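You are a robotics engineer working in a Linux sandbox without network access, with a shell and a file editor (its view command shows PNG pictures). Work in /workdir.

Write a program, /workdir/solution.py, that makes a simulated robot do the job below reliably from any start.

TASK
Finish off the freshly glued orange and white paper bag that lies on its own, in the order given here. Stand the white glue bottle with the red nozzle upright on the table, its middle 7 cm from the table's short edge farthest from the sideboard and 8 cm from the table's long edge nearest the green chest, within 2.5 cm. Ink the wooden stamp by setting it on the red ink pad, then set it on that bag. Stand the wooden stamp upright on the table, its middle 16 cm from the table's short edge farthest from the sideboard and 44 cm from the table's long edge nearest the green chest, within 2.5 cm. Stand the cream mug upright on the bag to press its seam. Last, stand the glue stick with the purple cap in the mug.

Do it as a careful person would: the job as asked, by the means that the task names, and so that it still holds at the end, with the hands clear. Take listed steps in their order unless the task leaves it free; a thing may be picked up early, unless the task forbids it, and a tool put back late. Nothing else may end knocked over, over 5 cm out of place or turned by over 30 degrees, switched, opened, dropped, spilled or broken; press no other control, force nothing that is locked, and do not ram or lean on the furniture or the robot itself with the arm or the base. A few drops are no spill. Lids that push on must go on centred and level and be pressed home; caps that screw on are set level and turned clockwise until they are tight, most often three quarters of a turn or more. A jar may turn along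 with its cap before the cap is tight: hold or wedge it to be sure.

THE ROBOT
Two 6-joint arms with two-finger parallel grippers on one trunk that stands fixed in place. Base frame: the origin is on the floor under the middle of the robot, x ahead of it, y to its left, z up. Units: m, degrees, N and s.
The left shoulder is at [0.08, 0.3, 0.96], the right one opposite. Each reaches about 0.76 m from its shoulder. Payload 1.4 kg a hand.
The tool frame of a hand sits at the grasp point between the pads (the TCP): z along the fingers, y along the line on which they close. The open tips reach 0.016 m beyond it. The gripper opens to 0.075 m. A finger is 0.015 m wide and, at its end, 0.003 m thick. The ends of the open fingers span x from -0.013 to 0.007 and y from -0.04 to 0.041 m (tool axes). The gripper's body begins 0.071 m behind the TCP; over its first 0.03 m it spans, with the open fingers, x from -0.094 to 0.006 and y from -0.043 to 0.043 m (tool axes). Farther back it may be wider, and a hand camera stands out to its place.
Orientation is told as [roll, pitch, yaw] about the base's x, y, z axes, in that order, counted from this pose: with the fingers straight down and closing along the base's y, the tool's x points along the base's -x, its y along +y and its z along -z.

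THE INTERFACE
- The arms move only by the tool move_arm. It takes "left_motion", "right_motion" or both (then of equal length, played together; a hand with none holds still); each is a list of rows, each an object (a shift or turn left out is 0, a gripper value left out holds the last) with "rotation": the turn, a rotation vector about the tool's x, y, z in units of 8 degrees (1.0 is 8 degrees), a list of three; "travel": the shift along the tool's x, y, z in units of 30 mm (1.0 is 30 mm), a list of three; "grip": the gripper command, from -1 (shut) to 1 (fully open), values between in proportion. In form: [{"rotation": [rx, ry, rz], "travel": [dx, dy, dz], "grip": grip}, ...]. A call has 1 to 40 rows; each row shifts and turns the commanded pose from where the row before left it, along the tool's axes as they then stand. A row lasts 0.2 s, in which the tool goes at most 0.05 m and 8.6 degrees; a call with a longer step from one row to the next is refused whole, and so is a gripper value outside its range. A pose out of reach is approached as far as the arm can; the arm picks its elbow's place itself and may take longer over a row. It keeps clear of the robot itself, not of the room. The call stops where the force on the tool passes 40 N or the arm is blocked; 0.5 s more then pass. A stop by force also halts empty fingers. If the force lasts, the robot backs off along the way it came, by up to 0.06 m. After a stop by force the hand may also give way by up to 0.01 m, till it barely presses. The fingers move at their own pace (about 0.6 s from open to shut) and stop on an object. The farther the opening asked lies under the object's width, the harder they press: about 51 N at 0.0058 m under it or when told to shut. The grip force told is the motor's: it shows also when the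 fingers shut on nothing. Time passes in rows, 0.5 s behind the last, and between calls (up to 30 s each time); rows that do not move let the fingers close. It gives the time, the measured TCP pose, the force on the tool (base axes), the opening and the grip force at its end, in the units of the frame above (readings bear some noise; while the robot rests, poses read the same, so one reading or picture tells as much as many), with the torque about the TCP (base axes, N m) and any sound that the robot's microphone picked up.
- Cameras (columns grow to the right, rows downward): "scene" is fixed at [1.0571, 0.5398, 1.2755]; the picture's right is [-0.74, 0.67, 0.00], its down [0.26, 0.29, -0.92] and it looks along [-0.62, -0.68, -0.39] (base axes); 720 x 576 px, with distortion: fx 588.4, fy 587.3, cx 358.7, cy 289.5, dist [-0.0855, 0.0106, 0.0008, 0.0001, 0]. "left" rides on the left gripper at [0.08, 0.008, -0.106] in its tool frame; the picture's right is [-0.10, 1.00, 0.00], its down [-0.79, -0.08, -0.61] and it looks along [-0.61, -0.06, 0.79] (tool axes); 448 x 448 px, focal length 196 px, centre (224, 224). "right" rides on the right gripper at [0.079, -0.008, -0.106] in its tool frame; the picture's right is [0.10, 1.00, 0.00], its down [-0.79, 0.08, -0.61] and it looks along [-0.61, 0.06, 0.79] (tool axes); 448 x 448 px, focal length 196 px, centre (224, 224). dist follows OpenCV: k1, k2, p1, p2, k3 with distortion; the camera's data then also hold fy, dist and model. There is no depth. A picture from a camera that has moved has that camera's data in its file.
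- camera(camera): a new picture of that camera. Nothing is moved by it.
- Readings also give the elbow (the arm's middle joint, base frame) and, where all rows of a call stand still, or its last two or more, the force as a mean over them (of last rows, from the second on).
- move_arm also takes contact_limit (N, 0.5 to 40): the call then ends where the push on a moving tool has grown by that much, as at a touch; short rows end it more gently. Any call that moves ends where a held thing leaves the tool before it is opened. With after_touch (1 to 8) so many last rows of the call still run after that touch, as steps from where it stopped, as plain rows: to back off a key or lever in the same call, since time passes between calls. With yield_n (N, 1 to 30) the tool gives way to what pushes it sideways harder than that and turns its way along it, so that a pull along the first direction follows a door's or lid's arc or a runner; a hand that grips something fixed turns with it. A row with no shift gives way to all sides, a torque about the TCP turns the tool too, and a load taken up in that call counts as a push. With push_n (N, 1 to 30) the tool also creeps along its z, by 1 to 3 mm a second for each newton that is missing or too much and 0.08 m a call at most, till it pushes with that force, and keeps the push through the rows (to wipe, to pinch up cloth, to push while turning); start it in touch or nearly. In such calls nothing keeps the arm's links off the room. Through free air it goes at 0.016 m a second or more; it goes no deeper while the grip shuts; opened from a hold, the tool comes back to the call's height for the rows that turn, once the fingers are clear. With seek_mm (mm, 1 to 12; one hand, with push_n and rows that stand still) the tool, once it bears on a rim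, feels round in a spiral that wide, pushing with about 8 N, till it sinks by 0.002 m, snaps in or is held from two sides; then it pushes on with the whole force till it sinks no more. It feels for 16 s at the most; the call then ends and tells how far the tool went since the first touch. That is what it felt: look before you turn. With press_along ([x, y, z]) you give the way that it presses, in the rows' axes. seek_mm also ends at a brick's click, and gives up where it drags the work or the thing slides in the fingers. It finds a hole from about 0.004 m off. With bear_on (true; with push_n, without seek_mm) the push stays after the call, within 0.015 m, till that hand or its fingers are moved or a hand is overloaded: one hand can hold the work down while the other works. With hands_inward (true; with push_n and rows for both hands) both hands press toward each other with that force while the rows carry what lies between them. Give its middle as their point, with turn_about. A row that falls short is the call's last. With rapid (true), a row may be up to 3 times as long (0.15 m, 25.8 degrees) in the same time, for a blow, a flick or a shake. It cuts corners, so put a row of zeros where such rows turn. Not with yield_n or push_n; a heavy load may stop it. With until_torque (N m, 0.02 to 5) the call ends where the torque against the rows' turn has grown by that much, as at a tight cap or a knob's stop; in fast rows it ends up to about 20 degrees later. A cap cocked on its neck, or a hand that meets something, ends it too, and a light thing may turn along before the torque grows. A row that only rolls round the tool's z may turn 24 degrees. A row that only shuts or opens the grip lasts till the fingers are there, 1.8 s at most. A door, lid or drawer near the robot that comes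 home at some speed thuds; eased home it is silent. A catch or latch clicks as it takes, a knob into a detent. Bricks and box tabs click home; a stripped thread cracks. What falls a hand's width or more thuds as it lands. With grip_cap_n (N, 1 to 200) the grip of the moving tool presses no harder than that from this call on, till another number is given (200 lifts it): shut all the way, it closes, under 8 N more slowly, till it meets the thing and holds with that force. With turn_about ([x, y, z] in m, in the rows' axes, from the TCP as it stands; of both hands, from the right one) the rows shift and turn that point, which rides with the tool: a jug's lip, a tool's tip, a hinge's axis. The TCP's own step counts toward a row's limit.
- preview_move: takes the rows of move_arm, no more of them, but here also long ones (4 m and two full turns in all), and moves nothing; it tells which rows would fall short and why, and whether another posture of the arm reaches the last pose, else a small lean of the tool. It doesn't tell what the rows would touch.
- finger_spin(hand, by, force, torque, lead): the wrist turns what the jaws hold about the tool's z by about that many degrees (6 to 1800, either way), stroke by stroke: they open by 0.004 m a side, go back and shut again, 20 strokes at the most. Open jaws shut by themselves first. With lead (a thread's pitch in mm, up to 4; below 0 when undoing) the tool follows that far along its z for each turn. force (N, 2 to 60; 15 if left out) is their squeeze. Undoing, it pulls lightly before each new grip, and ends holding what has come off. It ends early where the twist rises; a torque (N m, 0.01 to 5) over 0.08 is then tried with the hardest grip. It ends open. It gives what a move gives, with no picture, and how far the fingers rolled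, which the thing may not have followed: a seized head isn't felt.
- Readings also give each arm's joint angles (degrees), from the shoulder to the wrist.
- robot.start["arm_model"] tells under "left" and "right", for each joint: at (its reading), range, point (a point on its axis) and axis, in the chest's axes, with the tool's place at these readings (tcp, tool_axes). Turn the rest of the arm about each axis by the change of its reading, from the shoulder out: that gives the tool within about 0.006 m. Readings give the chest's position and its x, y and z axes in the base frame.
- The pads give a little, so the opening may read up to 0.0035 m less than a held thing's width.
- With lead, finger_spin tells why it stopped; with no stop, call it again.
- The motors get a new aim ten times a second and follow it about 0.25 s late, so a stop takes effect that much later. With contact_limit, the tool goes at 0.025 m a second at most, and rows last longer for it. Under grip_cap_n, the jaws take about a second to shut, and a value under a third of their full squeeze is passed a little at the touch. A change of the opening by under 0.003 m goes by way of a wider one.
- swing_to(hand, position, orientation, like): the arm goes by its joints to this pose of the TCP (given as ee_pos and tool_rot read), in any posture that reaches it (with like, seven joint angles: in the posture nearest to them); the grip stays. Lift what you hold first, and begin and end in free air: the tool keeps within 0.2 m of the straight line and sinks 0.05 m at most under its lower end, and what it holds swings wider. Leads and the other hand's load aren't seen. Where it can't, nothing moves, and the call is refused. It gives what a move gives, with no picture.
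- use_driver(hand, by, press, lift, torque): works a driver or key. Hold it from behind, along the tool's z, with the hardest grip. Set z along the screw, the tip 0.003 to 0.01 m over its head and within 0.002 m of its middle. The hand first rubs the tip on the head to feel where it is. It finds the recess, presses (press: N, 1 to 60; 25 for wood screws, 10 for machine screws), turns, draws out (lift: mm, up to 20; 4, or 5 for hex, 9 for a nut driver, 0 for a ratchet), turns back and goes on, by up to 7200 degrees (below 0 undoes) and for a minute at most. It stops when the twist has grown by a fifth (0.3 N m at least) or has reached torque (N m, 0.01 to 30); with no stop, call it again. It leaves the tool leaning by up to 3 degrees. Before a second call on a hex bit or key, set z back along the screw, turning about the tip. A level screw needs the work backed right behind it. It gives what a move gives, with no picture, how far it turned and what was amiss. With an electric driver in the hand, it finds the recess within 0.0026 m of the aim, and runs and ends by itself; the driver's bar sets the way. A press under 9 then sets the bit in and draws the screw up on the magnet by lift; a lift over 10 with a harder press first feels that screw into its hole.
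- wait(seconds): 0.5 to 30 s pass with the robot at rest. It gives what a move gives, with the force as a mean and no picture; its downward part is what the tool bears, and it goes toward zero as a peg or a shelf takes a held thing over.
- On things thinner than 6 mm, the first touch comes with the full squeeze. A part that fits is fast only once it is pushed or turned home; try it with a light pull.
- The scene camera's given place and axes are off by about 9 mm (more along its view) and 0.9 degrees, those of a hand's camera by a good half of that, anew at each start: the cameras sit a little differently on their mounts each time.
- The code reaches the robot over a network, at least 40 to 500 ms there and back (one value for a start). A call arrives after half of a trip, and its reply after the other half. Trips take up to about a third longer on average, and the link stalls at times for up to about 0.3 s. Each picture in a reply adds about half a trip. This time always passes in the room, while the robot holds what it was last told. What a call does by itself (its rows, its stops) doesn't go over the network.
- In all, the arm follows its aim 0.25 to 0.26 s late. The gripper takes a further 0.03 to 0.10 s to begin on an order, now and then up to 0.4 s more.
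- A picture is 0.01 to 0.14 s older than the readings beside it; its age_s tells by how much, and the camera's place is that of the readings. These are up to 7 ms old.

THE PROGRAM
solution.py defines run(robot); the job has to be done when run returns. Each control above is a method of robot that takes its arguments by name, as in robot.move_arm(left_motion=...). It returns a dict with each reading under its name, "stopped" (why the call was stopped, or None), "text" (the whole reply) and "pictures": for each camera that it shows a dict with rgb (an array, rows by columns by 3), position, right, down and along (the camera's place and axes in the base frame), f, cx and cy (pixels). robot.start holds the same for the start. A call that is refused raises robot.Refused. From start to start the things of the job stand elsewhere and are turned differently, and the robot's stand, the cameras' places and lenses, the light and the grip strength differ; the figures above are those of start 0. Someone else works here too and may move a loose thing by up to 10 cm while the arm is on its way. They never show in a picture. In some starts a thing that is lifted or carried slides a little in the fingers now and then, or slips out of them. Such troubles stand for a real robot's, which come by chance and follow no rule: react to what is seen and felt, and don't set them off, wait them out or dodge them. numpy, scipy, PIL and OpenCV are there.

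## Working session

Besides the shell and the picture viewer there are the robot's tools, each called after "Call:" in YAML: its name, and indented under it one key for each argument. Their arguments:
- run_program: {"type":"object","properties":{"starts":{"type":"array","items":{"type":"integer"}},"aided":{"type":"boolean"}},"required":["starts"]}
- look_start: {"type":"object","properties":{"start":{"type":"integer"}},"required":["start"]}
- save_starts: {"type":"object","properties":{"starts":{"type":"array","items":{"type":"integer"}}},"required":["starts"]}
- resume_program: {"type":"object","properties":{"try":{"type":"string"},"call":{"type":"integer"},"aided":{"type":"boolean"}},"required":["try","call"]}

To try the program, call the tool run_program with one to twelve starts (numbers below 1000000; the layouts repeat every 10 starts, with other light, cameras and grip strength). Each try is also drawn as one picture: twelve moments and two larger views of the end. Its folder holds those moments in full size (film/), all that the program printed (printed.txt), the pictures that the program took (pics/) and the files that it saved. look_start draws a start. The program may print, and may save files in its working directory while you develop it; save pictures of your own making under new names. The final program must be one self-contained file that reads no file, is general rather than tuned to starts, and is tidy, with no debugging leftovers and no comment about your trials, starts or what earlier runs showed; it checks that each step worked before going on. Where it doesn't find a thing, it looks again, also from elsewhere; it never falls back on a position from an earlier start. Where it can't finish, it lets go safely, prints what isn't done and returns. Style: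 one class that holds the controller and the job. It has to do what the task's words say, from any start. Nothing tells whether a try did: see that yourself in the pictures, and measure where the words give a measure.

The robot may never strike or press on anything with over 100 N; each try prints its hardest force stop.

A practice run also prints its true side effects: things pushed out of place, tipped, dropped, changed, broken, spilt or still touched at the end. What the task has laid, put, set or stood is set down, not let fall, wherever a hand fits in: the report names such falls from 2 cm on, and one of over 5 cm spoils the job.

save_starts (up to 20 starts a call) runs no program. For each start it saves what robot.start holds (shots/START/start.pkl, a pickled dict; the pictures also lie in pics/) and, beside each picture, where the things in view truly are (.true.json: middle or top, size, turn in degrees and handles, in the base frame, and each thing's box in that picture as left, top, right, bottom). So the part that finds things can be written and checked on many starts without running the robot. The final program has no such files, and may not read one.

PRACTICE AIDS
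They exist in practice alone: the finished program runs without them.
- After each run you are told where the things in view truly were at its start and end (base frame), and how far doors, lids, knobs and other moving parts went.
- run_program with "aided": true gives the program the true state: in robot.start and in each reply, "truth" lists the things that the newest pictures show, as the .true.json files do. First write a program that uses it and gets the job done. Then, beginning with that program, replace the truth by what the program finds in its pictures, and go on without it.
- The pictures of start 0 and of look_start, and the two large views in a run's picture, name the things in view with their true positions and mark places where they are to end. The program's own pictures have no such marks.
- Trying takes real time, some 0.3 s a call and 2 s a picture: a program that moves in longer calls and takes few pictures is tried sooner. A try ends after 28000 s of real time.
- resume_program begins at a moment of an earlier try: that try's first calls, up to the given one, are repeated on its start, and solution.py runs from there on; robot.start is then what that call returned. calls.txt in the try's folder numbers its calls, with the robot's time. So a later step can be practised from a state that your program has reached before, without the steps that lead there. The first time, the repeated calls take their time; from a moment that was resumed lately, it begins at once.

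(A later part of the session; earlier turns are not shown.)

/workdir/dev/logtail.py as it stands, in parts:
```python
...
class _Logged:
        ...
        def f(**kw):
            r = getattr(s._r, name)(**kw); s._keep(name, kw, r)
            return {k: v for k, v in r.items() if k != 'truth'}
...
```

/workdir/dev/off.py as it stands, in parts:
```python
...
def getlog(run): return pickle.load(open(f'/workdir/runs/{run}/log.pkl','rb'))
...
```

Call:
run_program:
  starts: [7621,7620,8011,8021,8031,8040]
  aided: true

```text
start 7621: the program ran to its end; ended at 399 s after 218 calls; force stops 0; side effects: none; picture: runs/018_start7621/film.png
truly, at the start (base frame, m): glue bottle middle [0.488, 0.082, 0.765], turned -42.0 degrees; rubber stamp middle [0.513, 0.534, 0.789], turned 45.0 degrees; ink pad top [0.513, 0.411, 0.764], turned -45.0 degrees; folded bag blank middle [0.337, 0.199, 0.751], its own corners [[0.255, 0.237, 0.751], [0.358, 0.13, 0.751], [0.357, 0.109, 0.751], [0.245, 0.228, 0.751]], 49% lying open; mug middle [0.691, 0.244, 0.797], turned -50.0 degrees; glue stick middle [0.568, 0.128, 0.798], turned -155.0 degrees; pressed-flat bag blank middle [0.225, 0.359, 0.754], its own corners [[0.219, 0.262, 0.752], [0.314, 0.394, 0.754], [0.231, 0.455, 0.754], [0.135, 0.323, 0.755]], 100% lying open; pressed-flat bag blank middle [0.225, 0.358, 0.753], its own corners [[0.222, 0.262, 0.751], [0.314, 0.396, 0.753], [0.229, 0.455, 0.754], [0.137, 0.32, 0.754]], 100% lying open; pressed-flat bag blank middle [0.232, 0.392, 0.757], its own corners [[0.191, 0.305, 0.757], [0.329, 0.392, 0.756], [0.274, 0.479, 0.754], [0.136, 0.392, 0.756]], 100% lying open; pressed-flat bag blank middle [0.241, 0.391, 0.755], its own corners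 [[0.233, 0.295, 0.753], [0.33, 0.426, 0.754], [0.248, 0.487, 0.754], [0.151, 0.357, 0.756]], 100% lying open; pressed-flat bag blank middle [0.262, 0.442, 0.768], its own corners [[0.174, 0.402, 0.77], [0.335, 0.38, 0.768], [0.349, 0.481, 0.763], [0.188, 0.504, 0.766]], 100% lying open; top blank of the fanned pile middle [0.267, 0.443, 0.769], its own corners [[0.179, 0.426, 0.771], [0.325, 0.399, 0.769], [0.336, 0.382, 0.77], [0.176, 0.412, 0.772]], 52% lying open; pressed-flat bag blank middle [0.229, 0.421, 0.759], its own corners [[0.16, 0.353, 0.76], [0.32, 0.387, 0.759], [0.298, 0.488, 0.755], [0.139, 0.454, 0.756]], 100% lying open; pressed-flat bag blank middle [0.231, 0.42, 0.758], its own corners [[0.165, 0.349, 0.759], [0.323, 0.39, 0.758], [0.297, 0.49, 0.754], [0.139, 0.449, 0.755]], 100% lying open; pressed-flat bag blank middle [0.226, 0.423, 0.76], its own corners [[0.155, 0.358, 0.761], [0.315, 0.387, 0.761], [0.297, 0.488, 0.756], [0.137, 0.459, 0.757]], 100% lying open; pressed-flat bag blank middle [0.226, 0.428, 0.761], its own corners [[0.148, 0.37, 0.762], [0.311, 0.382, 0.762], [0.303, 0.485, 0.757], [0.141, 0.473, 0.757]], 100% lying open
truly, at the end (base frame, m): glue bottle middle [0.467, 0.057, 0.799], turned 13.0 degrees; rubber stamp middle [0.653, 0.374, 0.789], turned -59.0 degrees; ink pad top [0.513, 0.411, 0.764], turned -45.0 degrees; folded bag blank middle [0.336, 0.199, 0.75], its own corners [[0.254, 0.237, 0.751], [0.358, 0.13, 0.751], [0.357, 0.109, 0.751], [0.244, 0.227, 0.751]], 49% lying open; mug middle [0.357, 0.189, 0.798], turned -43.0 degrees; glue stick middle [0.34, 0.206, 0.806], turned -171.0 degrees; pressed-flat bag blank middle [0.27, 0.471, 0.765], its own corners [[0.184, 0.426, 0.769], [0.347, 0.412,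 0.765], [0.356, 0.515, 0.759], [0.193, 0.529, 0.764]], 100% lying open; top blank of the fanned pile middle [0.267, 0.443, 0.769], its own corners [[0.179, 0.426, 0.771], [0.325, 0.399, 0.769], [0.336, 0.382, 0.77], [0.176, 0.412, 0.772]], 52% lying open; pressed-flat bag blank middle [0.262, 0.442, 0.768], its own corners [[0.174, 0.402, 0.77], [0.335, 0.38, 0.768], [0.349, 0.481, 0.763], [0.188, 0.504, 0.766]], 100% lying open; pressed-flat bag blank middle [0.287, 0.484, 0.762], its own corners [[0.21, 0.426, 0.767], [0.373, 0.439, 0.76], [0.364, 0.542, 0.755], [0.202, 0.529, 0.761]], 100% lying open; pressed-flat bag blank middle [0.251, 0.442, 0.764], its own corners [[0.171, 0.388, 0.766], [0.334, 0.393, 0.764], [0.331, 0.496, 0.758], [0.168, 0.491, 0.762]], 100% lying open; pressed-flat bag blank middle [0.237, 0.438, 0.763], its own corners [[0.158, 0.383, 0.764], [0.321, 0.39, 0.764], [0.317, 0.492, 0.758], [0.154, 0.486, 0.76]], 100% lying open; pressed-flat bag blank middle [0.226, 0.428, 0.761], its own corners [[0.148, 0.37, 0.762], [0.311, 0.382, 0.762], [0.303, 0.485, 0.757], [0.141, 0.473, 0.757]], 100% lying open; pressed-flat bag blank middle [0.226, 0.423, 0.76], its own corners [[0.155, 0.358, 0.761], [0.315, 0.387, 0.761], [0.297, 0.488, 0.756], [0.137, 0.459, 0.757]], 100% lying open; pressed-flat bag blank middle [0.229, 0.421, 0.759], its own corners [[0.16, 0.353, 0.76], [0.32, 0.387, 0.759], [0.298, 0.488, 0.755], [0.139, 0.454, 0.756]], 100% lying open; pressed-flat bag blank middle [0.231, 0.42, 0.758], its own corners [[0.165, 0.349, 0.759], [0.323, 0.39, 0.758], [0.297, 0.49, 0.754], [0.139, 0.449, 0.755]], 100% lying open
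truly, parts that move: glue nozzle turns from 0 (shut) to 180 (open) degrees: -0 at the start, -0 to -0 on the way, 0 at the end
calls 219 real 924

start 7620: the program ran to its end; ended at 349 s after 219 calls; force stops 0; side effects: none; picture: runs/018_start7620/film.png
truly, at the start (base frame, m): glue bottle middle [0.403, -0.238, 0.765], turned -87.0 degrees; rubber stamp middle [0.71, 0.074, 0.789], turned 0.0 degrees; ink pad top [0.653, -0.023, 0.764], turned -90.0 degrees; folded bag blank middle [0.379, -0.047, 0.751], its own corners [[0.348, 0.037, 0.751], [0.345, -0.112, 0.751], [0.33, -0.125, 0.751], [0.334, 0.038, 0.751]], 49% lying open; mug middle [0.759, -0.274, 0.797], turned 8.0 degrees; glue stick middle [0.531, -0.273, 0.798], turned 109.0 degrees; pressed-flat bag blank middle [0.422, 0.299, 0.754], its own corners [[0.517, 0.281, 0.754], [0.398, 0.392, 0.754], [0.328, 0.317, 0.754], [0.447, 0.206, 0.754]], 100% lying open; printed sheet middle [0.425, 0.253, 0.753], its own corners [[0.326, 0.372, 0.753], [0.298, 0.164, 0.753], [0.524, 0.134, 0.752], [0.552, 0.343, 0.752]], 100% lying open; printed sheet middle [0.426, 0.252, 0.753], its own corners [[0.326, 0.371, 0.753], [0.3, 0.162, 0.753], [0.526, 0.134, 0.753], [0.552, 0.343, 0.753]], 100% lying open; printed sheet middle [0.43, 0.256, 0.752], its own corners [[0.333, 0.377, 0.752], [0.302, 0.169, 0.752], [0.527, 0.136, 0.752], [0.558, 0.343, 0.751]], 100% lying open; printed sheet middle [0.419, 0.244, 0.75], its own corners [[0.314, 0.358, 0.75], [0.297, 0.149, 0.75], [0.524, 0.131, 0.75], [0.541, 0.34, 0.75]], 100% lying open; plain sheet middle [0.413, 0.433, 0.808], its own corners [[0.288, 0.411, 0.797], [0.477, 0.322, 0.811], [0.539, 0.455, 0.799], [0.349,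 0.544, 0.812]], 100% lying open; drink sachet middle [0.491, 0.414, 0.798], turned -91.0 degrees; pressed-flat bag blank middle [0.47, 0.206, 0.761], its own corners [[0.374, 0.213, 0.763], [0.505, 0.117, 0.762], [0.566, 0.199, 0.757], [0.435, 0.296, 0.758]], 100% lying open; pressed-flat bag blank middle [0.462, 0.192, 0.761], its own corners [[0.367, 0.207, 0.762], [0.49, 0.1, 0.762], [0.557, 0.178, 0.757], [0.434, 0.285, 0.757]], 100% lying open; pressed-flat bag blank middle [0.459, 0.189, 0.76], its own corners [[0.363, 0.193, 0.761], [0.497, 0.101, 0.761], [0.555, 0.185, 0.756], [0.421, 0.278, 0.757]], 100% lying open
truly, at the end (base frame, m): glue bottle middle [0.377, -0.246, 0.799], turned 169.0 degrees; rubber stamp middle [0.731, -0.147, 0.789], turned -59.0 degrees; ink pad top [0.653, -0.023, 0.764], turned -90.0 degrees; folded bag blank middle [0.403, -0.048, 0.75], its own corners [[0.367, 0.034, 0.751], [0.373, -0.115, 0.751], [0.359, -0.129, 0.751], [0.354, 0.034, 0.751]], 50% lying open; mug middle [0.411, -0.024, 0.798], turned 75.0 degrees; glue stick middle [0.406, -0.037, 0.806], turned 144.0 degrees; plain sheet middle [0.413, 0.433, 0.808], its own corners [[0.288, 0.411, 0.797], [0.477, 0.322, 0.811], [0.539, 0.455, 0.799], [0.349, 0.544, 0.812]], 100% lying open; glue nozzle middle [0.376, -0.246, 0.868], turned to 0.0 degrees (shut 0.0, open 180.0); glue cap middle [0.377, -0.246, 0.849], turned 169.0 degrees; drink sachet middle [0.491, 0.414, 0.798], turned -91.0 degrees; wooden bowl middle [0.51, 0.502, 0.781], turned -90.0 degrees; pressed-flat bag blank middle [0.422, 0.299, 0.754], its own corners [[0.517, 0.281, 0.754], [0.398, 0.392, 0.754], [0.328, 0.317, 0.754], [0.447, 0.206, 0.754]], 100% lying open; wooden stick middle [0.562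, 0.579, 0.82], turned -22.0 degrees; printed sheet middle [0.425, 0.253, 0.753], its own corners [[0.326, 0.372, 0.753], [0.298, 0.164, 0.753], [0.524, 0.134, 0.752], [0.552, 0.343, 0.752]], 100% lying open; printed sheet middle [0.426, 0.252, 0.753], its own corners [[0.326, 0.371, 0.753], [0.3, 0.162, 0.753], [0.526, 0.134, 0.753], [0.552, 0.343, 0.753]], 100% lying open; printed sheet middle [0.428, 0.251, 0.752], its own corners [[0.327, 0.369, 0.752], [0.303, 0.16, 0.752], [0.529, 0.134, 0.752], [0.553, 0.343, 0.752]], 100% lying open
truly, parts that move: glue nozzle turns from 0 (shut) to 180 (open) degrees: -0 at the start, -0 to -0 on the way, 0 at the end
calls 220 real 834

start 8011: the program ran to its end; ended at 350 s after 194 calls; force stops 0; side effects: none; picture: runs/018_start8011/film.png
truly, at the start (base frame, m): glue bottle middle [0.488, 0.082, 0.765], turned -42.0 degrees; rubber stamp middle [0.513, 0.534, 0.789], turned 45.0 degrees; ink pad top [0.513, 0.411, 0.764], turned -45.0 degrees; folded bag blank middle [0.337, 0.199, 0.751], its own corners [[0.255, 0.237, 0.751], [0.358, 0.13, 0.751], [0.357, 0.109, 0.751], [0.245, 0.228, 0.751]], 49% lying open; mug middle [0.691, 0.244, 0.797], turned -50.0 degrees; glue stick middle [0.568, 0.128, 0.798], turned -155.0 degrees; top bag of the finished pile middle [0.455, 0.325, 0.771], its own corners [[0.361, 0.326, 0.768], [0.497, 0.236, 0.772], [0.554, 0.321, 0.772], [0.418, 0.411, 0.767]], 100% lying open; second bag of the finished pile middle [0.458, 0.32, 0.77], its own corners [[0.365, 0.32, 0.767], [0.501, 0.231, 0.771], [0.557, 0.317, 0.771], [0.421, 0.406, 0.766]], 100% lying open; pressed-flat waffle bag middle [0.454, 0.293, 0.752], its own corners [[0.357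, 0.29, 0.752], [0.498, 0.208, 0.752], [0.55, 0.296, 0.752], [0.409, 0.379, 0.752]], 100% lying open; pressed-flat waffle bag middle [0.452, 0.29, 0.751], its own corners [[0.355, 0.285, 0.751], [0.498, 0.206, 0.751], [0.548, 0.296, 0.751], [0.406, 0.375, 0.751]], 100% lying open; pressed-flat waffle bag middle [0.482, 0.288, 0.767], its own corners [[0.386, 0.284, 0.767], [0.527, 0.203, 0.767], [0.578, 0.292, 0.766], [0.437, 0.373, 0.766]], 100% lying open; pressed-flat waffle bag middle [0.48, 0.288, 0.764], its own corners [[0.383, 0.287, 0.764], [0.522, 0.201, 0.764], [0.576, 0.289, 0.764], [0.437, 0.374, 0.764]], 100% lying open; pressed-flat waffle bag middle [0.473, 0.282, 0.761], its own corners [[0.377, 0.288, 0.761], [0.509, 0.192, 0.761], [0.57, 0.275, 0.76], [0.438, 0.371, 0.761]], 100% lying open; pressed-flat waffle bag middle [0.487, 0.293, 0.769], its own corners [[0.391, 0.286, 0.769], [0.534, 0.209, 0.769], [0.583, 0.299, 0.768], [0.439, 0.377, 0.768]], 100% lying open; pressed-flat waffle bag middle [0.47, 0.28, 0.759], its own corners [[0.374, 0.291, 0.759], [0.502, 0.189, 0.759], [0.566, 0.27, 0.758], [0.439, 0.371, 0.759]], 100% lying open; pressed-flat waffle bag middle [0.486, 0.29, 0.768], its own corners [[0.39, 0.284, 0.768], [0.533, 0.206, 0.768], [0.582, 0.296, 0.767], [0.439, 0.374, 0.767]], 100% lying open
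truly, at the end (base frame, m): glue bottle middle [0.465, 0.058, 0.799], turned 14.0 degrees; rubber stamp middle [0.651, 0.377, 0.789], turned -28.0 degrees; ink pad top [0.513, 0.411, 0.764], turned -45.0 degrees; folded bag blank middle [0.336, 0.198, 0.75], its own corners [[0.255, 0.236, 0.751], [0.358, 0.128, 0.751], [0.357, 0.108, 0.751], [0.245, 0.226, 0.751]], 48% lying open; mug middle [0.331, 0.187, 0.798], turned -109.0 degrees; glue stick middle [0.334, 0.206, 0.806], turned -131.0 degrees; pressed-flat bag blank middle [0.27, 0.471, 0.765], its own corners [[0.184, 0.426, 0.769], [0.347, 0.412, 0.765], [0.356, 0.515, 0.759], [0.193, 0.529, 0.764]], 100% lying open; top blank of the fanned pile middle [0.267, 0.443, 0.769], its own corners [[0.179, 0.426, 0.771], [0.325, 0.399, 0.769], [0.336, 0.382, 0.77], [0.176, 0.412, 0.772]], 52% lying open; pressed-flat bag blank middle [0.262, 0.442, 0.768], its own corners [[0.174, 0.402, 0.77], [0.335, 0.38, 0.768], [0.349, 0.481, 0.763], [0.188, 0.504, 0.766]], 100% lying open; pressed-flat bag blank middle [0.251, 0.451, 0.766], its own corners [[0.166, 0.405, 0.768], [0.328, 0.393, 0.766], [0.336, 0.496, 0.76], [0.173, 0.508, 0.763]], 100% lying open; pressed-flat bag blank middle [0.287, 0.484, 0.762], its own corners [[0.21, 0.426, 0.767], [0.373, 0.439, 0.76], [0.364, 0.542, 0.755], [0.202, 0.529, 0.761]], 100% lying open; pressed-flat bag blank middle [0.251, 0.442, 0.764], its own corners [[0.171, 0.388, 0.766], [0.334, 0.393, 0.764], [0.331, 0.496, 0.758], [0.168, 0.491, 0.762]], 100% lying open; pressed-flat bag blank middle [0.237, 0.438, 0.763], its own corners [[0.158, 0.383, 0.764], [0.321, 0.39, 0.764], [0.317, 0.492, 0.758], [0.154, 0.486, 0.76]], 100% lying open; pressed-flat bag blank middle [0.222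, 0.443, 0.761], its own corners [[0.149, 0.38, 0.763], [0.31, 0.404, 0.762], [0.294, 0.506, 0.757], [0.133, 0.481, 0.758]], 100% lying open; pressed-flat bag blank middle [0.226, 0.428, 0.761], its own corners [[0.148, 0.37, 0.762], [0.311, 0.382, 0.762], [0.303, 0.485, 0.757], [0.141, 0.473, 0.757]], 100% lying open; pressed-flat bag blank middle [0.226, 0.423, 0.76], its own corners [[0.155, 0.358, 0.761], [0.315, 0.387, 0.761], [0.297, 0.488, 0.756], [0.137, 0.459, 0.757]], 100% lying open
truly, parts that move: glue nozzle turns from 0 (shut) to 180 (open) degrees: -0 at the start, -0 to -0 on the way, 0 at the end
calls 195 real 785

start 8021: the program ran to its end; ended at 357 s after 184 calls; force stops 0; side effects: none; picture: runs/018_start8021/film.png
truly, at the start (base frame, m): glue bottle middle [0.488, 0.082, 0.765], turned -42.0 degrees; rubber stamp middle [0.513, 0.534, 0.789], turned 45.0 degrees; ink pad top [0.513, 0.411, 0.764], turned -45.0 degrees; folded bag blank middle [0.337, 0.199, 0.751], its own corners [[0.255, 0.237, 0.751], [0.358, 0.13, 0.751], [0.357, 0.109, 0.751], [0.245, 0.228, 0.751]], 49% lying open; mug middle [0.691, 0.244, 0.797], turned -50.0 degrees; glue stick middle [0.568, 0.128, 0.798], turned -155.0 degrees; top bag of the finished pile middle [0.455, 0.325, 0.771], its own corners [[0.361, 0.326, 0.768], [0.497, 0.236, 0.772], [0.554, 0.321, 0.772], [0.418, 0.411, 0.767]], 100% lying open; second bag of the finished pile middle [0.458, 0.32, 0.77], its own corners [[0.365, 0.32, 0.767], [0.501, 0.231, 0.771], [0.557, 0.317, 0.771], [0.421, 0.406, 0.766]], 100% lying open; pressed-flat waffle bag middle [0.454, 0.293, 0.752], its own corners [[0.357, 0.29, 0.752], [0.498, 0.208, 0.752], [0.55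, 0.296, 0.752], [0.409, 0.379, 0.752]], 100% lying open; pressed-flat waffle bag middle [0.452, 0.29, 0.751], its own corners [[0.355, 0.285, 0.751], [0.498, 0.206, 0.751], [0.548, 0.296, 0.751], [0.406, 0.375, 0.751]], 100% lying open; pressed-flat waffle bag middle [0.482, 0.288, 0.767], its own corners [[0.386, 0.284, 0.767], [0.527, 0.203, 0.767], [0.578, 0.292, 0.766], [0.437, 0.373, 0.766]], 100% lying open; pressed-flat waffle bag middle [0.48, 0.288, 0.764], its own corners [[0.383, 0.287, 0.764], [0.522, 0.201, 0.764], [0.576, 0.289, 0.764], [0.437, 0.374, 0.764]], 100% lying open; pressed-flat waffle bag middle [0.487, 0.293, 0.769], its own corners [[0.391, 0.286, 0.769], [0.534, 0.209, 0.769], [0.583, 0.299, 0.768], [0.439, 0.377, 0.768]], 100% lying open; pressed-flat waffle bag middle [0.473, 0.282, 0.761], its own corners [[0.377, 0.288, 0.761], [0.509, 0.192, 0.761], [0.57, 0.275, 0.76], [0.438, 0.371, 0.761]], 100% lying open; pressed-flat waffle bag middle [0.486, 0.29, 0.768], its own corners [[0.39, 0.284, 0.768], [0.533, 0.206, 0.768], [0.582, 0.296, 0.767], [0.439, 0.374, 0.767]], 100% lying open; pressed-flat waffle bag middle [0.47, 0.28, 0.759], its own corners [[0.374, 0.291, 0.759], [0.502, 0.189, 0.759], [0.566, 0.27, 0.758], [0.439, 0.371, 0.759]], 100% lying open
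truly, at the end (base frame, m): glue bottle middle [0.465, 0.059, 0.799], turned 15.0 degrees; rubber stamp middle [0.652, 0.377, 0.789], turned 2.0 degrees; ink pad top [0.513, 0.411, 0.764], turned -45.0 degrees; folded bag blank middle [0.336, 0.199, 0.75], its own corners [[0.254, 0.237, 0.751], [0.358, 0.13, 0.751], [0.357, 0.11, 0.751], [0.244, 0.228, 0.751]], 49% lying open; mug middle [0.352, 0.195, 0.798], turned -28.0 degrees; glue stick middle [0.333, 0.206, 0.806], turned -125.0 degrees; pressed-flat bag blank middle [0.27, 0.471, 0.765], its own corners [[0.184, 0.426, 0.769], [0.347, 0.412, 0.765], [0.356, 0.515, 0.759], [0.193, 0.529, 0.764]], 100% lying open; top blank of the fanned pile middle [0.267, 0.443, 0.769], its own corners [[0.179, 0.426, 0.771], [0.325, 0.399, 0.769], [0.336, 0.382, 0.77], [0.176, 0.412, 0.772]], 52% lying open; pressed-flat bag blank middle [0.262, 0.442, 0.768], its own corners [[0.174, 0.402, 0.77], [0.335, 0.38, 0.768], [0.349, 0.481, 0.763], [0.188, 0.504, 0.766]], 100% lying open; pressed-flat bag blank middle [0.251, 0.451, 0.766], its own corners [[0.166, 0.405, 0.768], [0.328, 0.393, 0.766], [0.336, 0.496, 0.76], [0.173, 0.508, 0.763]], 100% lying open; pressed-flat bag blank middle [0.287, 0.484, 0.762], its own corners [[0.21, 0.426, 0.767], [0.373, 0.439, 0.76], [0.364, 0.542, 0.755], [0.202, 0.529, 0.761]], 100% lying open; pressed-flat bag blank middle [0.251, 0.442, 0.764], its own corners [[0.171, 0.388, 0.766], [0.334, 0.393, 0.764], [0.331, 0.496, 0.758], [0.168, 0.491, 0.762]], 100% lying open; pressed-flat bag blank middle [0.237, 0.438, 0.763], its own corners [[0.158, 0.383, 0.764], [0.321, 0.39, 0.764], [0.317, 0.492, 0.758], [0.154, 0.486, 0.76]], 100% lying open; pressed-flat bag blank middle [0.222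, 0.443, 0.761], its own corners [[0.149, 0.38, 0.763], [0.31, 0.404, 0.762], [0.294, 0.506, 0.757], [0.133, 0.481, 0.758]], 100% lying open; pressed-flat bag blank middle [0.226, 0.428, 0.761], its own corners [[0.148, 0.37, 0.762], [0.311, 0.382, 0.762], [0.303, 0.485, 0.757], [0.141, 0.473, 0.757]], 100% lying open; pressed-flat bag blank middle [0.226, 0.423, 0.76], its own corners [[0.155, 0.358, 0.761], [0.315, 0.387, 0.761], [0.297, 0.488, 0.756], [0.137, 0.459, 0.757]], 100% lying open
truly, parts that move: glue nozzle turns from 0 (shut) to 180 (open) degrees: -0 at the start, -0 to -0 on the way, 0 at the end
calls 185 real 787

start 8031: the program ran to its end; ended at 321 s after 185 calls; force stops 0; side effects: none; picture: runs/018_start8031/film.png
truly, at the start (base frame, m): glue bottle middle [0.488, 0.082, 0.765], turned -42.0 degrees; rubber stamp middle [0.513, 0.534, 0.789], turned 45.0 degrees; ink pad top [0.513, 0.411, 0.764], turned -45.0 degrees; folded bag blank middle [0.337, 0.199, 0.751], its own corners [[0.255, 0.237, 0.751], [0.358, 0.13, 0.751], [0.357, 0.109, 0.751], [0.245, 0.228, 0.751]], 49% lying open; mug middle [0.691, 0.244, 0.797], turned -50.0 degrees; glue stick middle [0.568, 0.128, 0.798], turned -155.0 degrees; top bag of the finished pile middle [0.455, 0.325, 0.771], its own corners [[0.361, 0.326, 0.768], [0.497, 0.236, 0.772], [0.554, 0.321, 0.772], [0.418, 0.411, 0.767]], 100% lying open; second bag of the finished pile middle [0.458, 0.32, 0.77], its own corners [[0.365, 0.32, 0.767], [0.501, 0.231, 0.771], [0.557, 0.317, 0.771], [0.421, 0.406, 0.766]], 100% lying open; pressed-flat waffle bag middle [0.454, 0.293, 0.752], its own corners [[0.357, 0.29, 0.752], [0.498, 0.208, 0.752], [0.55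, 0.296, 0.752], [0.409, 0.379, 0.752]], 100% lying open; pressed-flat waffle bag middle [0.452, 0.29, 0.751], its own corners [[0.355, 0.285, 0.751], [0.498, 0.206, 0.751], [0.548, 0.296, 0.751], [0.406, 0.375, 0.751]], 100% lying open; pressed-flat waffle bag middle [0.482, 0.288, 0.767], its own corners [[0.386, 0.284, 0.767], [0.527, 0.203, 0.767], [0.578, 0.292, 0.766], [0.437, 0.373, 0.766]], 100% lying open; pressed-flat waffle bag middle [0.48, 0.288, 0.764], its own corners [[0.383, 0.287, 0.764], [0.522, 0.201, 0.764], [0.576, 0.289, 0.764], [0.437, 0.374, 0.764]], 100% lying open; pressed-flat waffle bag middle [0.487, 0.293, 0.769], its own corners [[0.391, 0.286, 0.769], [0.534, 0.209, 0.769], [0.583, 0.299, 0.768], [0.439, 0.377, 0.768]], 100% lying open; pressed-flat waffle bag middle [0.473, 0.282, 0.761], its own corners [[0.377, 0.288, 0.761], [0.509, 0.192, 0.761], [0.57, 0.275, 0.76], [0.438, 0.371, 0.761]], 100% lying open; pressed-flat waffle bag middle [0.486, 0.29, 0.768], its own corners [[0.39, 0.284, 0.768], [0.533, 0.206, 0.768], [0.582, 0.296, 0.767], [0.439, 0.374, 0.767]], 100% lying open; pressed-flat waffle bag middle [0.47, 0.28, 0.759], its own corners [[0.374, 0.291, 0.759], [0.502, 0.189, 0.759], [0.566, 0.27, 0.758], [0.439, 0.371, 0.759]], 100% lying open
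truly, at the end (base frame, m): glue bottle middle [0.468, 0.054, 0.799], turned 12.0 degrees; rubber stamp middle [0.653, 0.374, 0.789], turned -28.0 degrees; ink pad top [0.513, 0.411, 0.764], turned -45.0 degrees; folded bag blank middle [0.337, 0.199, 0.75], its own corners [[0.255, 0.237, 0.751], [0.359, 0.13, 0.751], [0.358, 0.109, 0.751], [0.245, 0.228, 0.751]], 49% lying open; mug middle [0.328, 0.19, 0.798], turned -115.0 degrees; glue stick middle [0.335, 0.207, 0.806], turned -135.0 degrees; pressed-flat bag blank middle [0.27, 0.471, 0.765], its own corners [[0.184, 0.426, 0.769], [0.347, 0.412, 0.765], [0.356, 0.515, 0.759], [0.193, 0.529, 0.764]], 100% lying open; top blank of the fanned pile middle [0.267, 0.443, 0.769], its own corners [[0.179, 0.426, 0.771], [0.325, 0.399, 0.769], [0.336, 0.382, 0.77], [0.176, 0.412, 0.772]], 52% lying open; pressed-flat bag blank middle [0.262, 0.442, 0.768], its own corners [[0.174, 0.402, 0.77], [0.335, 0.38, 0.768], [0.349, 0.481, 0.763], [0.188, 0.504, 0.766]], 100% lying open; pressed-flat bag blank middle [0.251, 0.451, 0.766], its own corners [[0.166, 0.405, 0.768], [0.328, 0.393, 0.766], [0.336, 0.496, 0.76], [0.173, 0.508, 0.763]], 100% lying open; pressed-flat bag blank middle [0.287, 0.484, 0.762], its own corners [[0.21, 0.426, 0.767], [0.373, 0.439, 0.76], [0.364, 0.542, 0.755], [0.202, 0.529, 0.761]], 100% lying open; pressed-flat bag blank middle [0.251, 0.442, 0.764], its own corners [[0.171, 0.388, 0.766], [0.334, 0.393, 0.764], [0.331, 0.496, 0.758], [0.168, 0.491, 0.762]], 100% lying open; pressed-flat bag blank middle [0.237, 0.438, 0.763], its own corners [[0.158, 0.383, 0.764], [0.321, 0.39, 0.764], [0.317, 0.492, 0.758], [0.154, 0.486, 0.76]], 100% lying open; pressed-flat bag blank middle [0.222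, 0.443, 0.761], its own corners [[0.149, 0.38, 0.763], [0.31, 0.404, 0.762], [0.294, 0.506, 0.757], [0.133, 0.481, 0.758]], 100% lying open; pressed-flat bag blank middle [0.226, 0.428, 0.761], its own corners [[0.148, 0.37, 0.762], [0.311, 0.382, 0.762], [0.303, 0.485, 0.757], [0.141, 0.473, 0.757]], 100% lying open; pressed-flat bag blank middle [0.226, 0.423, 0.76], its own corners [[0.155, 0.358, 0.761], [0.315, 0.387, 0.761], [0.297, 0.488, 0.756], [0.137, 0.459, 0.757]], 100% lying open
truly, parts that move: glue nozzle turns from 0 (shut) to 180 (open) degrees: -0 at the start, -0 to -0 on the way, 0 at the end
calls 186 real 744

start 8040: the program ran to its end; ended at 353 s after 192 calls; force stops 0; side effects: none; picture: runs/018_start8040/film.png
truly, at the start (base frame, m): glue bottle middle [0.403, -0.238, 0.765], turned -87.0 degrees; rubber stamp middle [0.71, 0.074, 0.789], turned 0.0 degrees; ink pad top [0.653, -0.023, 0.764], turned -90.0 degrees; folded bag blank middle [0.379, -0.047, 0.751], its own corners [[0.348, 0.037, 0.751], [0.345, -0.112, 0.751], [0.33, -0.125, 0.751], [0.334, 0.038, 0.751]], 49% lying open; mug middle [0.759, -0.274, 0.797], turned 8.0 degrees; glue stick middle [0.531, -0.273, 0.798], turned 109.0 degrees; pressed-flat bag blank middle [0.422, 0.299, 0.754], its own corners [[0.517, 0.281, 0.754], [0.398, 0.393, 0.754], [0.327, 0.317, 0.754], [0.447, 0.206, 0.754]], 100% lying open; glue cap middle [0.354, -0.24, 0.765], turned -87.0 degrees; printed sheet middle [0.425, 0.254, 0.753], its own corners [[0.326, 0.372, 0.753], [0.298, 0.164, 0.753], [0.524, 0.135, 0.752], [0.552, 0.343, 0.752]], 100% lying open; printed sheet middle [0.426, 0.252, 0.753], its own corners [[0.326, 0.371, 0.753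], [0.3, 0.162, 0.753], [0.526, 0.134, 0.753], [0.552, 0.343, 0.753]], 100% lying open; printed sheet middle [0.43, 0.256, 0.752], its own corners [[0.333, 0.377, 0.752], [0.302, 0.17, 0.752], [0.527, 0.136, 0.752], [0.558, 0.343, 0.751]], 100% lying open; printed sheet middle [0.428, 0.251, 0.752], its own corners [[0.327, 0.369, 0.752], [0.303, 0.16, 0.752], [0.529, 0.134, 0.752], [0.553, 0.343, 0.752]], 100% lying open; glue nozzle middle [0.335, -0.242, 0.765], turned to -0.0 degrees (shut 0.0, open 180.0); printed sheet middle [0.43, 0.248, 0.751], its own corners [[0.332, 0.368, 0.751], [0.302, 0.16, 0.751], [0.528, 0.129, 0.751], [0.558, 0.337, 0.751]], 100% lying open; printed sheet middle [0.419, 0.244, 0.75], its own corners [[0.314, 0.358, 0.75], [0.297, 0.149, 0.75], [0.524, 0.131, 0.75], [0.541, 0.34, 0.75]], 100% lying open; plain sheet middle [0.413, 0.433, 0.808], its own corners [[0.288, 0.411, 0.797], [0.477, 0.322, 0.811], [0.539, 0.455, 0.799], [0.349, 0.544, 0.812]], 100% lying open
truly, at the end (base frame, m): glue bottle middle [0.371, -0.24, 0.799], turned 166.0 degrees; rubber stamp middle [0.731, -0.149, 0.789], turned -88.0 degrees; ink pad top [0.653, -0.023, 0.764], turned -90.0 degrees; folded bag blank middle [0.379, -0.048, 0.75], its own corners [[0.347, 0.037, 0.751], [0.346, -0.112, 0.751], [0.331, -0.126, 0.751], [0.333, 0.037, 0.751]], 48% lying open; mug middle [0.385, -0.028, 0.798], turned 86.0 degrees; glue stick middle [0.382, -0.047, 0.806], turned 167.0 degrees; plain sheet middle [0.413, 0.433, 0.808], its own corners [[0.288, 0.411, 0.797], [0.477, 0.322, 0.811], [0.539, 0.455, 0.799], [0.349, 0.544, 0.812]], 100% lying open; glue nozzle middle [0.37, -0.24, 0.868], turned to 0.0 degrees (shut 0.0, open 180.0); glue cap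 middle [0.371, -0.24, 0.849], turned 166.0 degrees; drink sachet middle [0.491, 0.414, 0.798], turned -91.0 degrees; drink sachet middle [0.49, 0.412, 0.789], turned -94.0 degrees; drink sachet middle [0.489, 0.414, 0.781], turned -88.0 degrees; drink sachet middle [0.488, 0.412, 0.773], turned -91.0 degrees; drink sachet middle [0.487, 0.414, 0.764], turned -94.0 degrees; wooden bowl middle [0.51, 0.502, 0.781], turned -90.0 degrees; pressed-flat bag blank middle [0.422, 0.299, 0.754], its own corners [[0.517, 0.281, 0.754], [0.398, 0.393, 0.754], [0.327, 0.317, 0.754], [0.447, 0.206, 0.754]], 100% lying open
truly, parts that move: glue nozzle turns from 0 (shut) to 180 (open) degrees: -0 at the start, -0 to -0 on the way, 0 at the end
calls 193 real 795
```

```bash
cd /workdir; export OMP_NUM_THREADS=1 OPENBLAS_NUM_THREADS=1; python dev/rep.py all 018 | cut -c1-170; python dev/rep.py 018_start7620 1 | cut -c1-170 | sed -n 8,34p;  python dev/rep.py 018_start7621 1 | cut -c1-170 | sed -n 1,24p
```

```text
##### 018_start7620
  ok [ 7 -6]t0 [-2 0]t0 [0 7]t0
113 carry NONE
113 carry NONE
113 carry NONE
113 carry NONE
113 carry NONE
113 carry NONE
113 carry NONE
113 carry NONE
113 carry NONE
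113 carry NONE
113 carry NONE
113 carry NONE
113 carry NONE
113 carry NONE
113 carry NONE
113 carry NONE
113 carry NONE
113 carry NONE
113 carry NONE
113 carry NONE
113 carry NONE
113 carry NONE
118 put_aside
119 TRUE MOVE folded bag blank [17 0 -1] tilt None
120 MISSING bag [.37]
123   search bag 0.98 was [.98] d[17 -2 0]
123 find bag looks3 | err[-1 -3 2] tilt 0/None foot0
123 == d the stamp at its place False off[-349 111]t0
  ok [1 3]t0 [3 6]t0 [0 5]t0
218 find glue stick looks7 | err[-5 -5 3] tilt 0/0 foot0.757
   calls 220 real 834
##### 018_start7621
  ok [1 0]t0
63 MISSING mug [.49]
63 line_up FALSE
76 MISSING mug [.5]
76 line_up FALSE
  ok [ 1 -2]t0 [0 4]t0 [-4 -1]t0
152 MISSING mug [.41]
152 still_fits FALSE
153 pick_up FALSE
156 find mug looks3 | err[ 4 -11  3] tilt 0/0 foot0.75
156 == stand the mug on the bag False off[343 60]t0
  ok [4 3]t0 [-3 4]t0
217 find glue stick looks3 | err[-2 -7 11] tilt 18/0 foot0.757
   calls 219 real 924
##### 018_start8011
  ok [-1 1]t0 [ 0 -1]t0 [ 3 10]t0
116 TRUE MOVE ink pad [26 25 -6] tilt 0
  ok [-6 2]t0
130 TRUE MOVE ink pad [-26 -25  6] tilt None
  ok [0 7]t0 [-3 1]t0
193 find glue stick looks6 | err[ 6 -6 5] tilt 0/0 foot0.757
   calls 195 real 785
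##### 018_start8021
  ok [-1 2]t0 [-1 -2]t0 [0 5]t0 [-5 2]t0 [-1 5]t0 [-2 2]t0
183   search glue stick 0.61 was [.82] d[-22 15  8]
183 find glue stick looks3 | err[ 0 -5 8] tilt 27/0 foot0.757
   calls 185 real 787
##### 018_start8031
  ok [ 2 -3]t0 [-1 -2]t0 [0 5]t0 [-4 -1]t0 [-1 8]t0 [-1 0]t0
184   search glue stick 0.57 was [.62] d[-27 -4  4]
184 find glue stick looks3 | err[-6 -7 5] tilt 20/0 foot0.757
   calls 186 real 744
##### 018_start8040
  ok [1 0]t0 [ 0 -2]t0 [5 6]t0 [1 1]t0 [5 1]t0 [-2 0]t0
191 find glue stick looks6 | err[-7 -3 5] tilt 0/0 foot0.757
   calls 193 real 795
73 == ink the stamp True off[-2 0]t0 | err[-4 -6 0] tilt 0/0 foot0.764
73 PLAN stamp right c1.2 lean48>48 t1
88 load q0.88 G[ 0 -2 62] lean49 roll1 w30.1 | err[-3 -6 1] tilt 3/1 foot0.794
92 load q0.69 G[ 0 -3 61] lean50 roll1 w30.1 | err[-5 -1 0] tilt 1/1 foot0.769
99 == stamp the bag True off[0 7]t0 | err[-5 -7 0] tilt 0/0 foot0.751
99 PLAN stamp right c1.9 lean56>56 t4
113 load q0.83 G[-1 -2 61] lean67 roll-0 w30.1 | err[-4 -6 -2] tilt 11/1 foot0.781
113 carry NONE
113 carry NONE
113 carry NONE
113 carry NONE
113 carry NONE
113 carry NONE
113 carry NONE
113 carry NONE
113 carry NONE
113 carry NONE
113 carry NONE
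113 carry NONE
113 carry NONE
113 carry NONE
113 carry NONE
113 carry NONE
113 carry NONE
113 carry NONE
113 carry NONE
113 carry NONE
20 PLAN glue bottle left c2.4 lean35>55 t1
33 load q0.79 G[ 1 8 63] lean55 roll-1 w52.7 | err[ 5 -6 4] tilt 88/89 foot0.775
37 load q0.67 G[ 0 9 63] lean55 roll-1 w52.7 | err[ 5 -6 2] tilt 2/2 foot0.765
46 == glue bottle at its place True off[1 0]t0 | err[ 5 -9 0] tilt 0/0 foot0.75
46 PLAN stamp left c0.6 lean24>24 t2
59 load q0.93 G[ 0 0 62] lean25 roll0 w30.0 | err[ 8 -6 -1] tilt 1/0 foot0.783
63 load q0.82 G[ 2 0 60] lean25 roll0 w30.0 | err[ 7 -6 1] tilt 0/0 foot0.782
63 MISSING mug [.49]
63 line_up FALSE
76 load q0.81 G[ 2 0 60] lean25 roll-0 w30.0 | err[ 7 -5 1] tilt 0/0 foot0.779
76 MISSING mug [.5]
76 line_up FALSE
89 load q0.79 G[ 2 0 59] lean24 roll-0 w30.0 | err[ 6 -6 1] tilt 0/0 foot0.779
96 == ink the stamp True off[ 1 -2]t0 | err[ 7 -6 0] tilt 0/0 foot0.764
96 PLAN stamp left c0.3 lean8>8 t2
109 load q0.93 G[ 6 -2 60] lean7 roll-1 w30.0 | err[ 8 -7 0] tilt 1/0 foot0.798
113 load q0.90 G[ 6 -2 62] lean9 roll-1 w30.0 | err[ 5 -6 -2] tilt 2/2 foot0.768
120 == stamp the bag True off[0 4]t0 | err[ 5 -6 0] tilt 0/0 foot0.751
120 PLAN stamp left c1.3 lean48>48 t4
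133 load q0.86 G[-3 -1 57] lean48 roll-0 w30.0 | err[ 7 -7 0] tilt 1/0 foot0.783
138 load q0.84 G[-3 -2 57] lean49 roll-0 w30.0 | err[ 9 -8 -1] tilt 1/0 foot0.768
146 == d the stamp at its place True off[-4 -1]t0 | err[ 8 -7 0] tilt 0/0 foot0.75
146 PLAN mug left c2.3 lean38>40 t2
152 MISSING mug [.41]
```

```bash
cd /workdir; export OMP_NUM_THREADS=1 OPENBLAS_NUM_THREADS=1; python - <<'E'
import sys; sys.path.insert(0,'dev')
from off import *
for run,lo,hi in (('018_start7620',111,121),('018_start7620',92,98)):
    log=getlog(run)
    for i in range(lo,hi):
        e=log[i]
        if e['call']=='move_arm':
            rows=e['args']['right_motion']; print(i,len(rows),np.array(e['right_ee_pos'])*1000,e['right_tool_rot'],e['right_force'],e['right_grip_width'])
        elif e['call']=='camera': print(i,[(t['name'][:6],t.get('centre'),t.get('tilt')) for t in e['truth'] if t['name'] in('rubber stamp','folded bag blank')])
E
python dev/rep.py pics 018_start7621 61 64; cp dev/a.png dev/b.png; timeout 200 python dev/z5.py 018_start7620 114; python - <<'E'
import cv2,numpy as np
a,b=cv2.imread('/workdir/dev/a.png'),cv2.imread('/workdir/dev/b.png'); a=a[:480]; w=max(a.shape[1],b.shape[1])
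s=cv2.imread('/workdir/runs/018_start7621/pics/'+sorted(f for f in __import__('os').listdir('/workdir/runs/018_start7621/pics') if f.endswith('scene.png'))[6])
cv2.imwrite('/workdir/dev/a.png',np.vstack([np.pad(x,((0,0),(0,w-x.shape[1]),(0,0))) for x in (a,b)]))
E
```

```text
111 3 [378.  -38.4 845.4] [-1.0, -57.5, 92.8] [-0.2, 0.4, -4.4] 0.0301
112 [('rubber', [0.38, -0.042, 0.821], 1), ('folded', [0.382, -0.048, 0.751], None)]
113 [('rubber', [0.38, -0.042, 0.821], 1), ('folded', [0.382, -0.048, 0.751], None)]
114 5 [376.4 -38.6 819.2] [-0.5, -57.2, 92.3] [0.8, -0.4, 3.0] 0.0301
115 2 [377.3 -41.1 813.5] [-1.1, -57.2, 93.1] [-0.2, 0.8, 2.2] 0.0301
116 2 [379.3 -39.6 812.7] [-3.0, -58.5, 95.3] [-1.1, 1.3, 4.0] 0.0301
117 2 [379.1 -39.  813.7] [-3.0, -58.7, 95.4] [0.1, 0.2, 0.5] 0.062
118 7 [380.8 -41.  894.4] [-3.3, -57.9, 95.4] [2.1, 1.0, -3.1] 0.062
119 [('rubber', [0.381, -0.039, 0.79], 0), ('folded', [0.399, -0.048, 0.75], None)]
120 [('rubber', [0.381, -0.039, 0.79], 0), ('folded', [0.399, -0.048, 0.75], None)]
92 [('rubber', [0.382, -0.048, 0.808], 1), ('folded', [0.379, -0.047, 0.751], None)]
93 2 [379.  -44.4 818.7] [0.2, -51.3, 90.2] [0.2, 0.2, 2.3] 0.0301
94 2 [379.9 -45.2 815.5] [0.0, -51.8, 90.4] [-0.8, 0.7, 2.5] 0.0301
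95 2 [381.9 -44.4 815.1] [-1.0, -53.4, 91.8] [-0.1, 0.5, 3.4] 0.0301
96 2 [380.  -43.8 815.9] [-0.4, -53.6, 91.6] [-2.2, -0.6, 1.6] 0.062
97 7 [380.8 -52.6 898.4] [-0.7, -52.8, 91.4] [0.3, 1.1, -1.3] 0.062
old 0.5492743639747525 [np.float64(0.5492743639747525), None] [np.True_, np.False_] [0. 0. 0. 0. 0. 0.]
firm 0.558733669813873 [np.float64(0.558733669813873), None] [np.True_, np.False_] [ 0.   -0.01 -0.   -0.02  0.    0.  ]
new 0.8331725434957936 [np.float64(0.8331725434957936), None] [np.True_, np.False_] [ 0.   -0.01 -0.   -0.19  0.01  0.  ]
```

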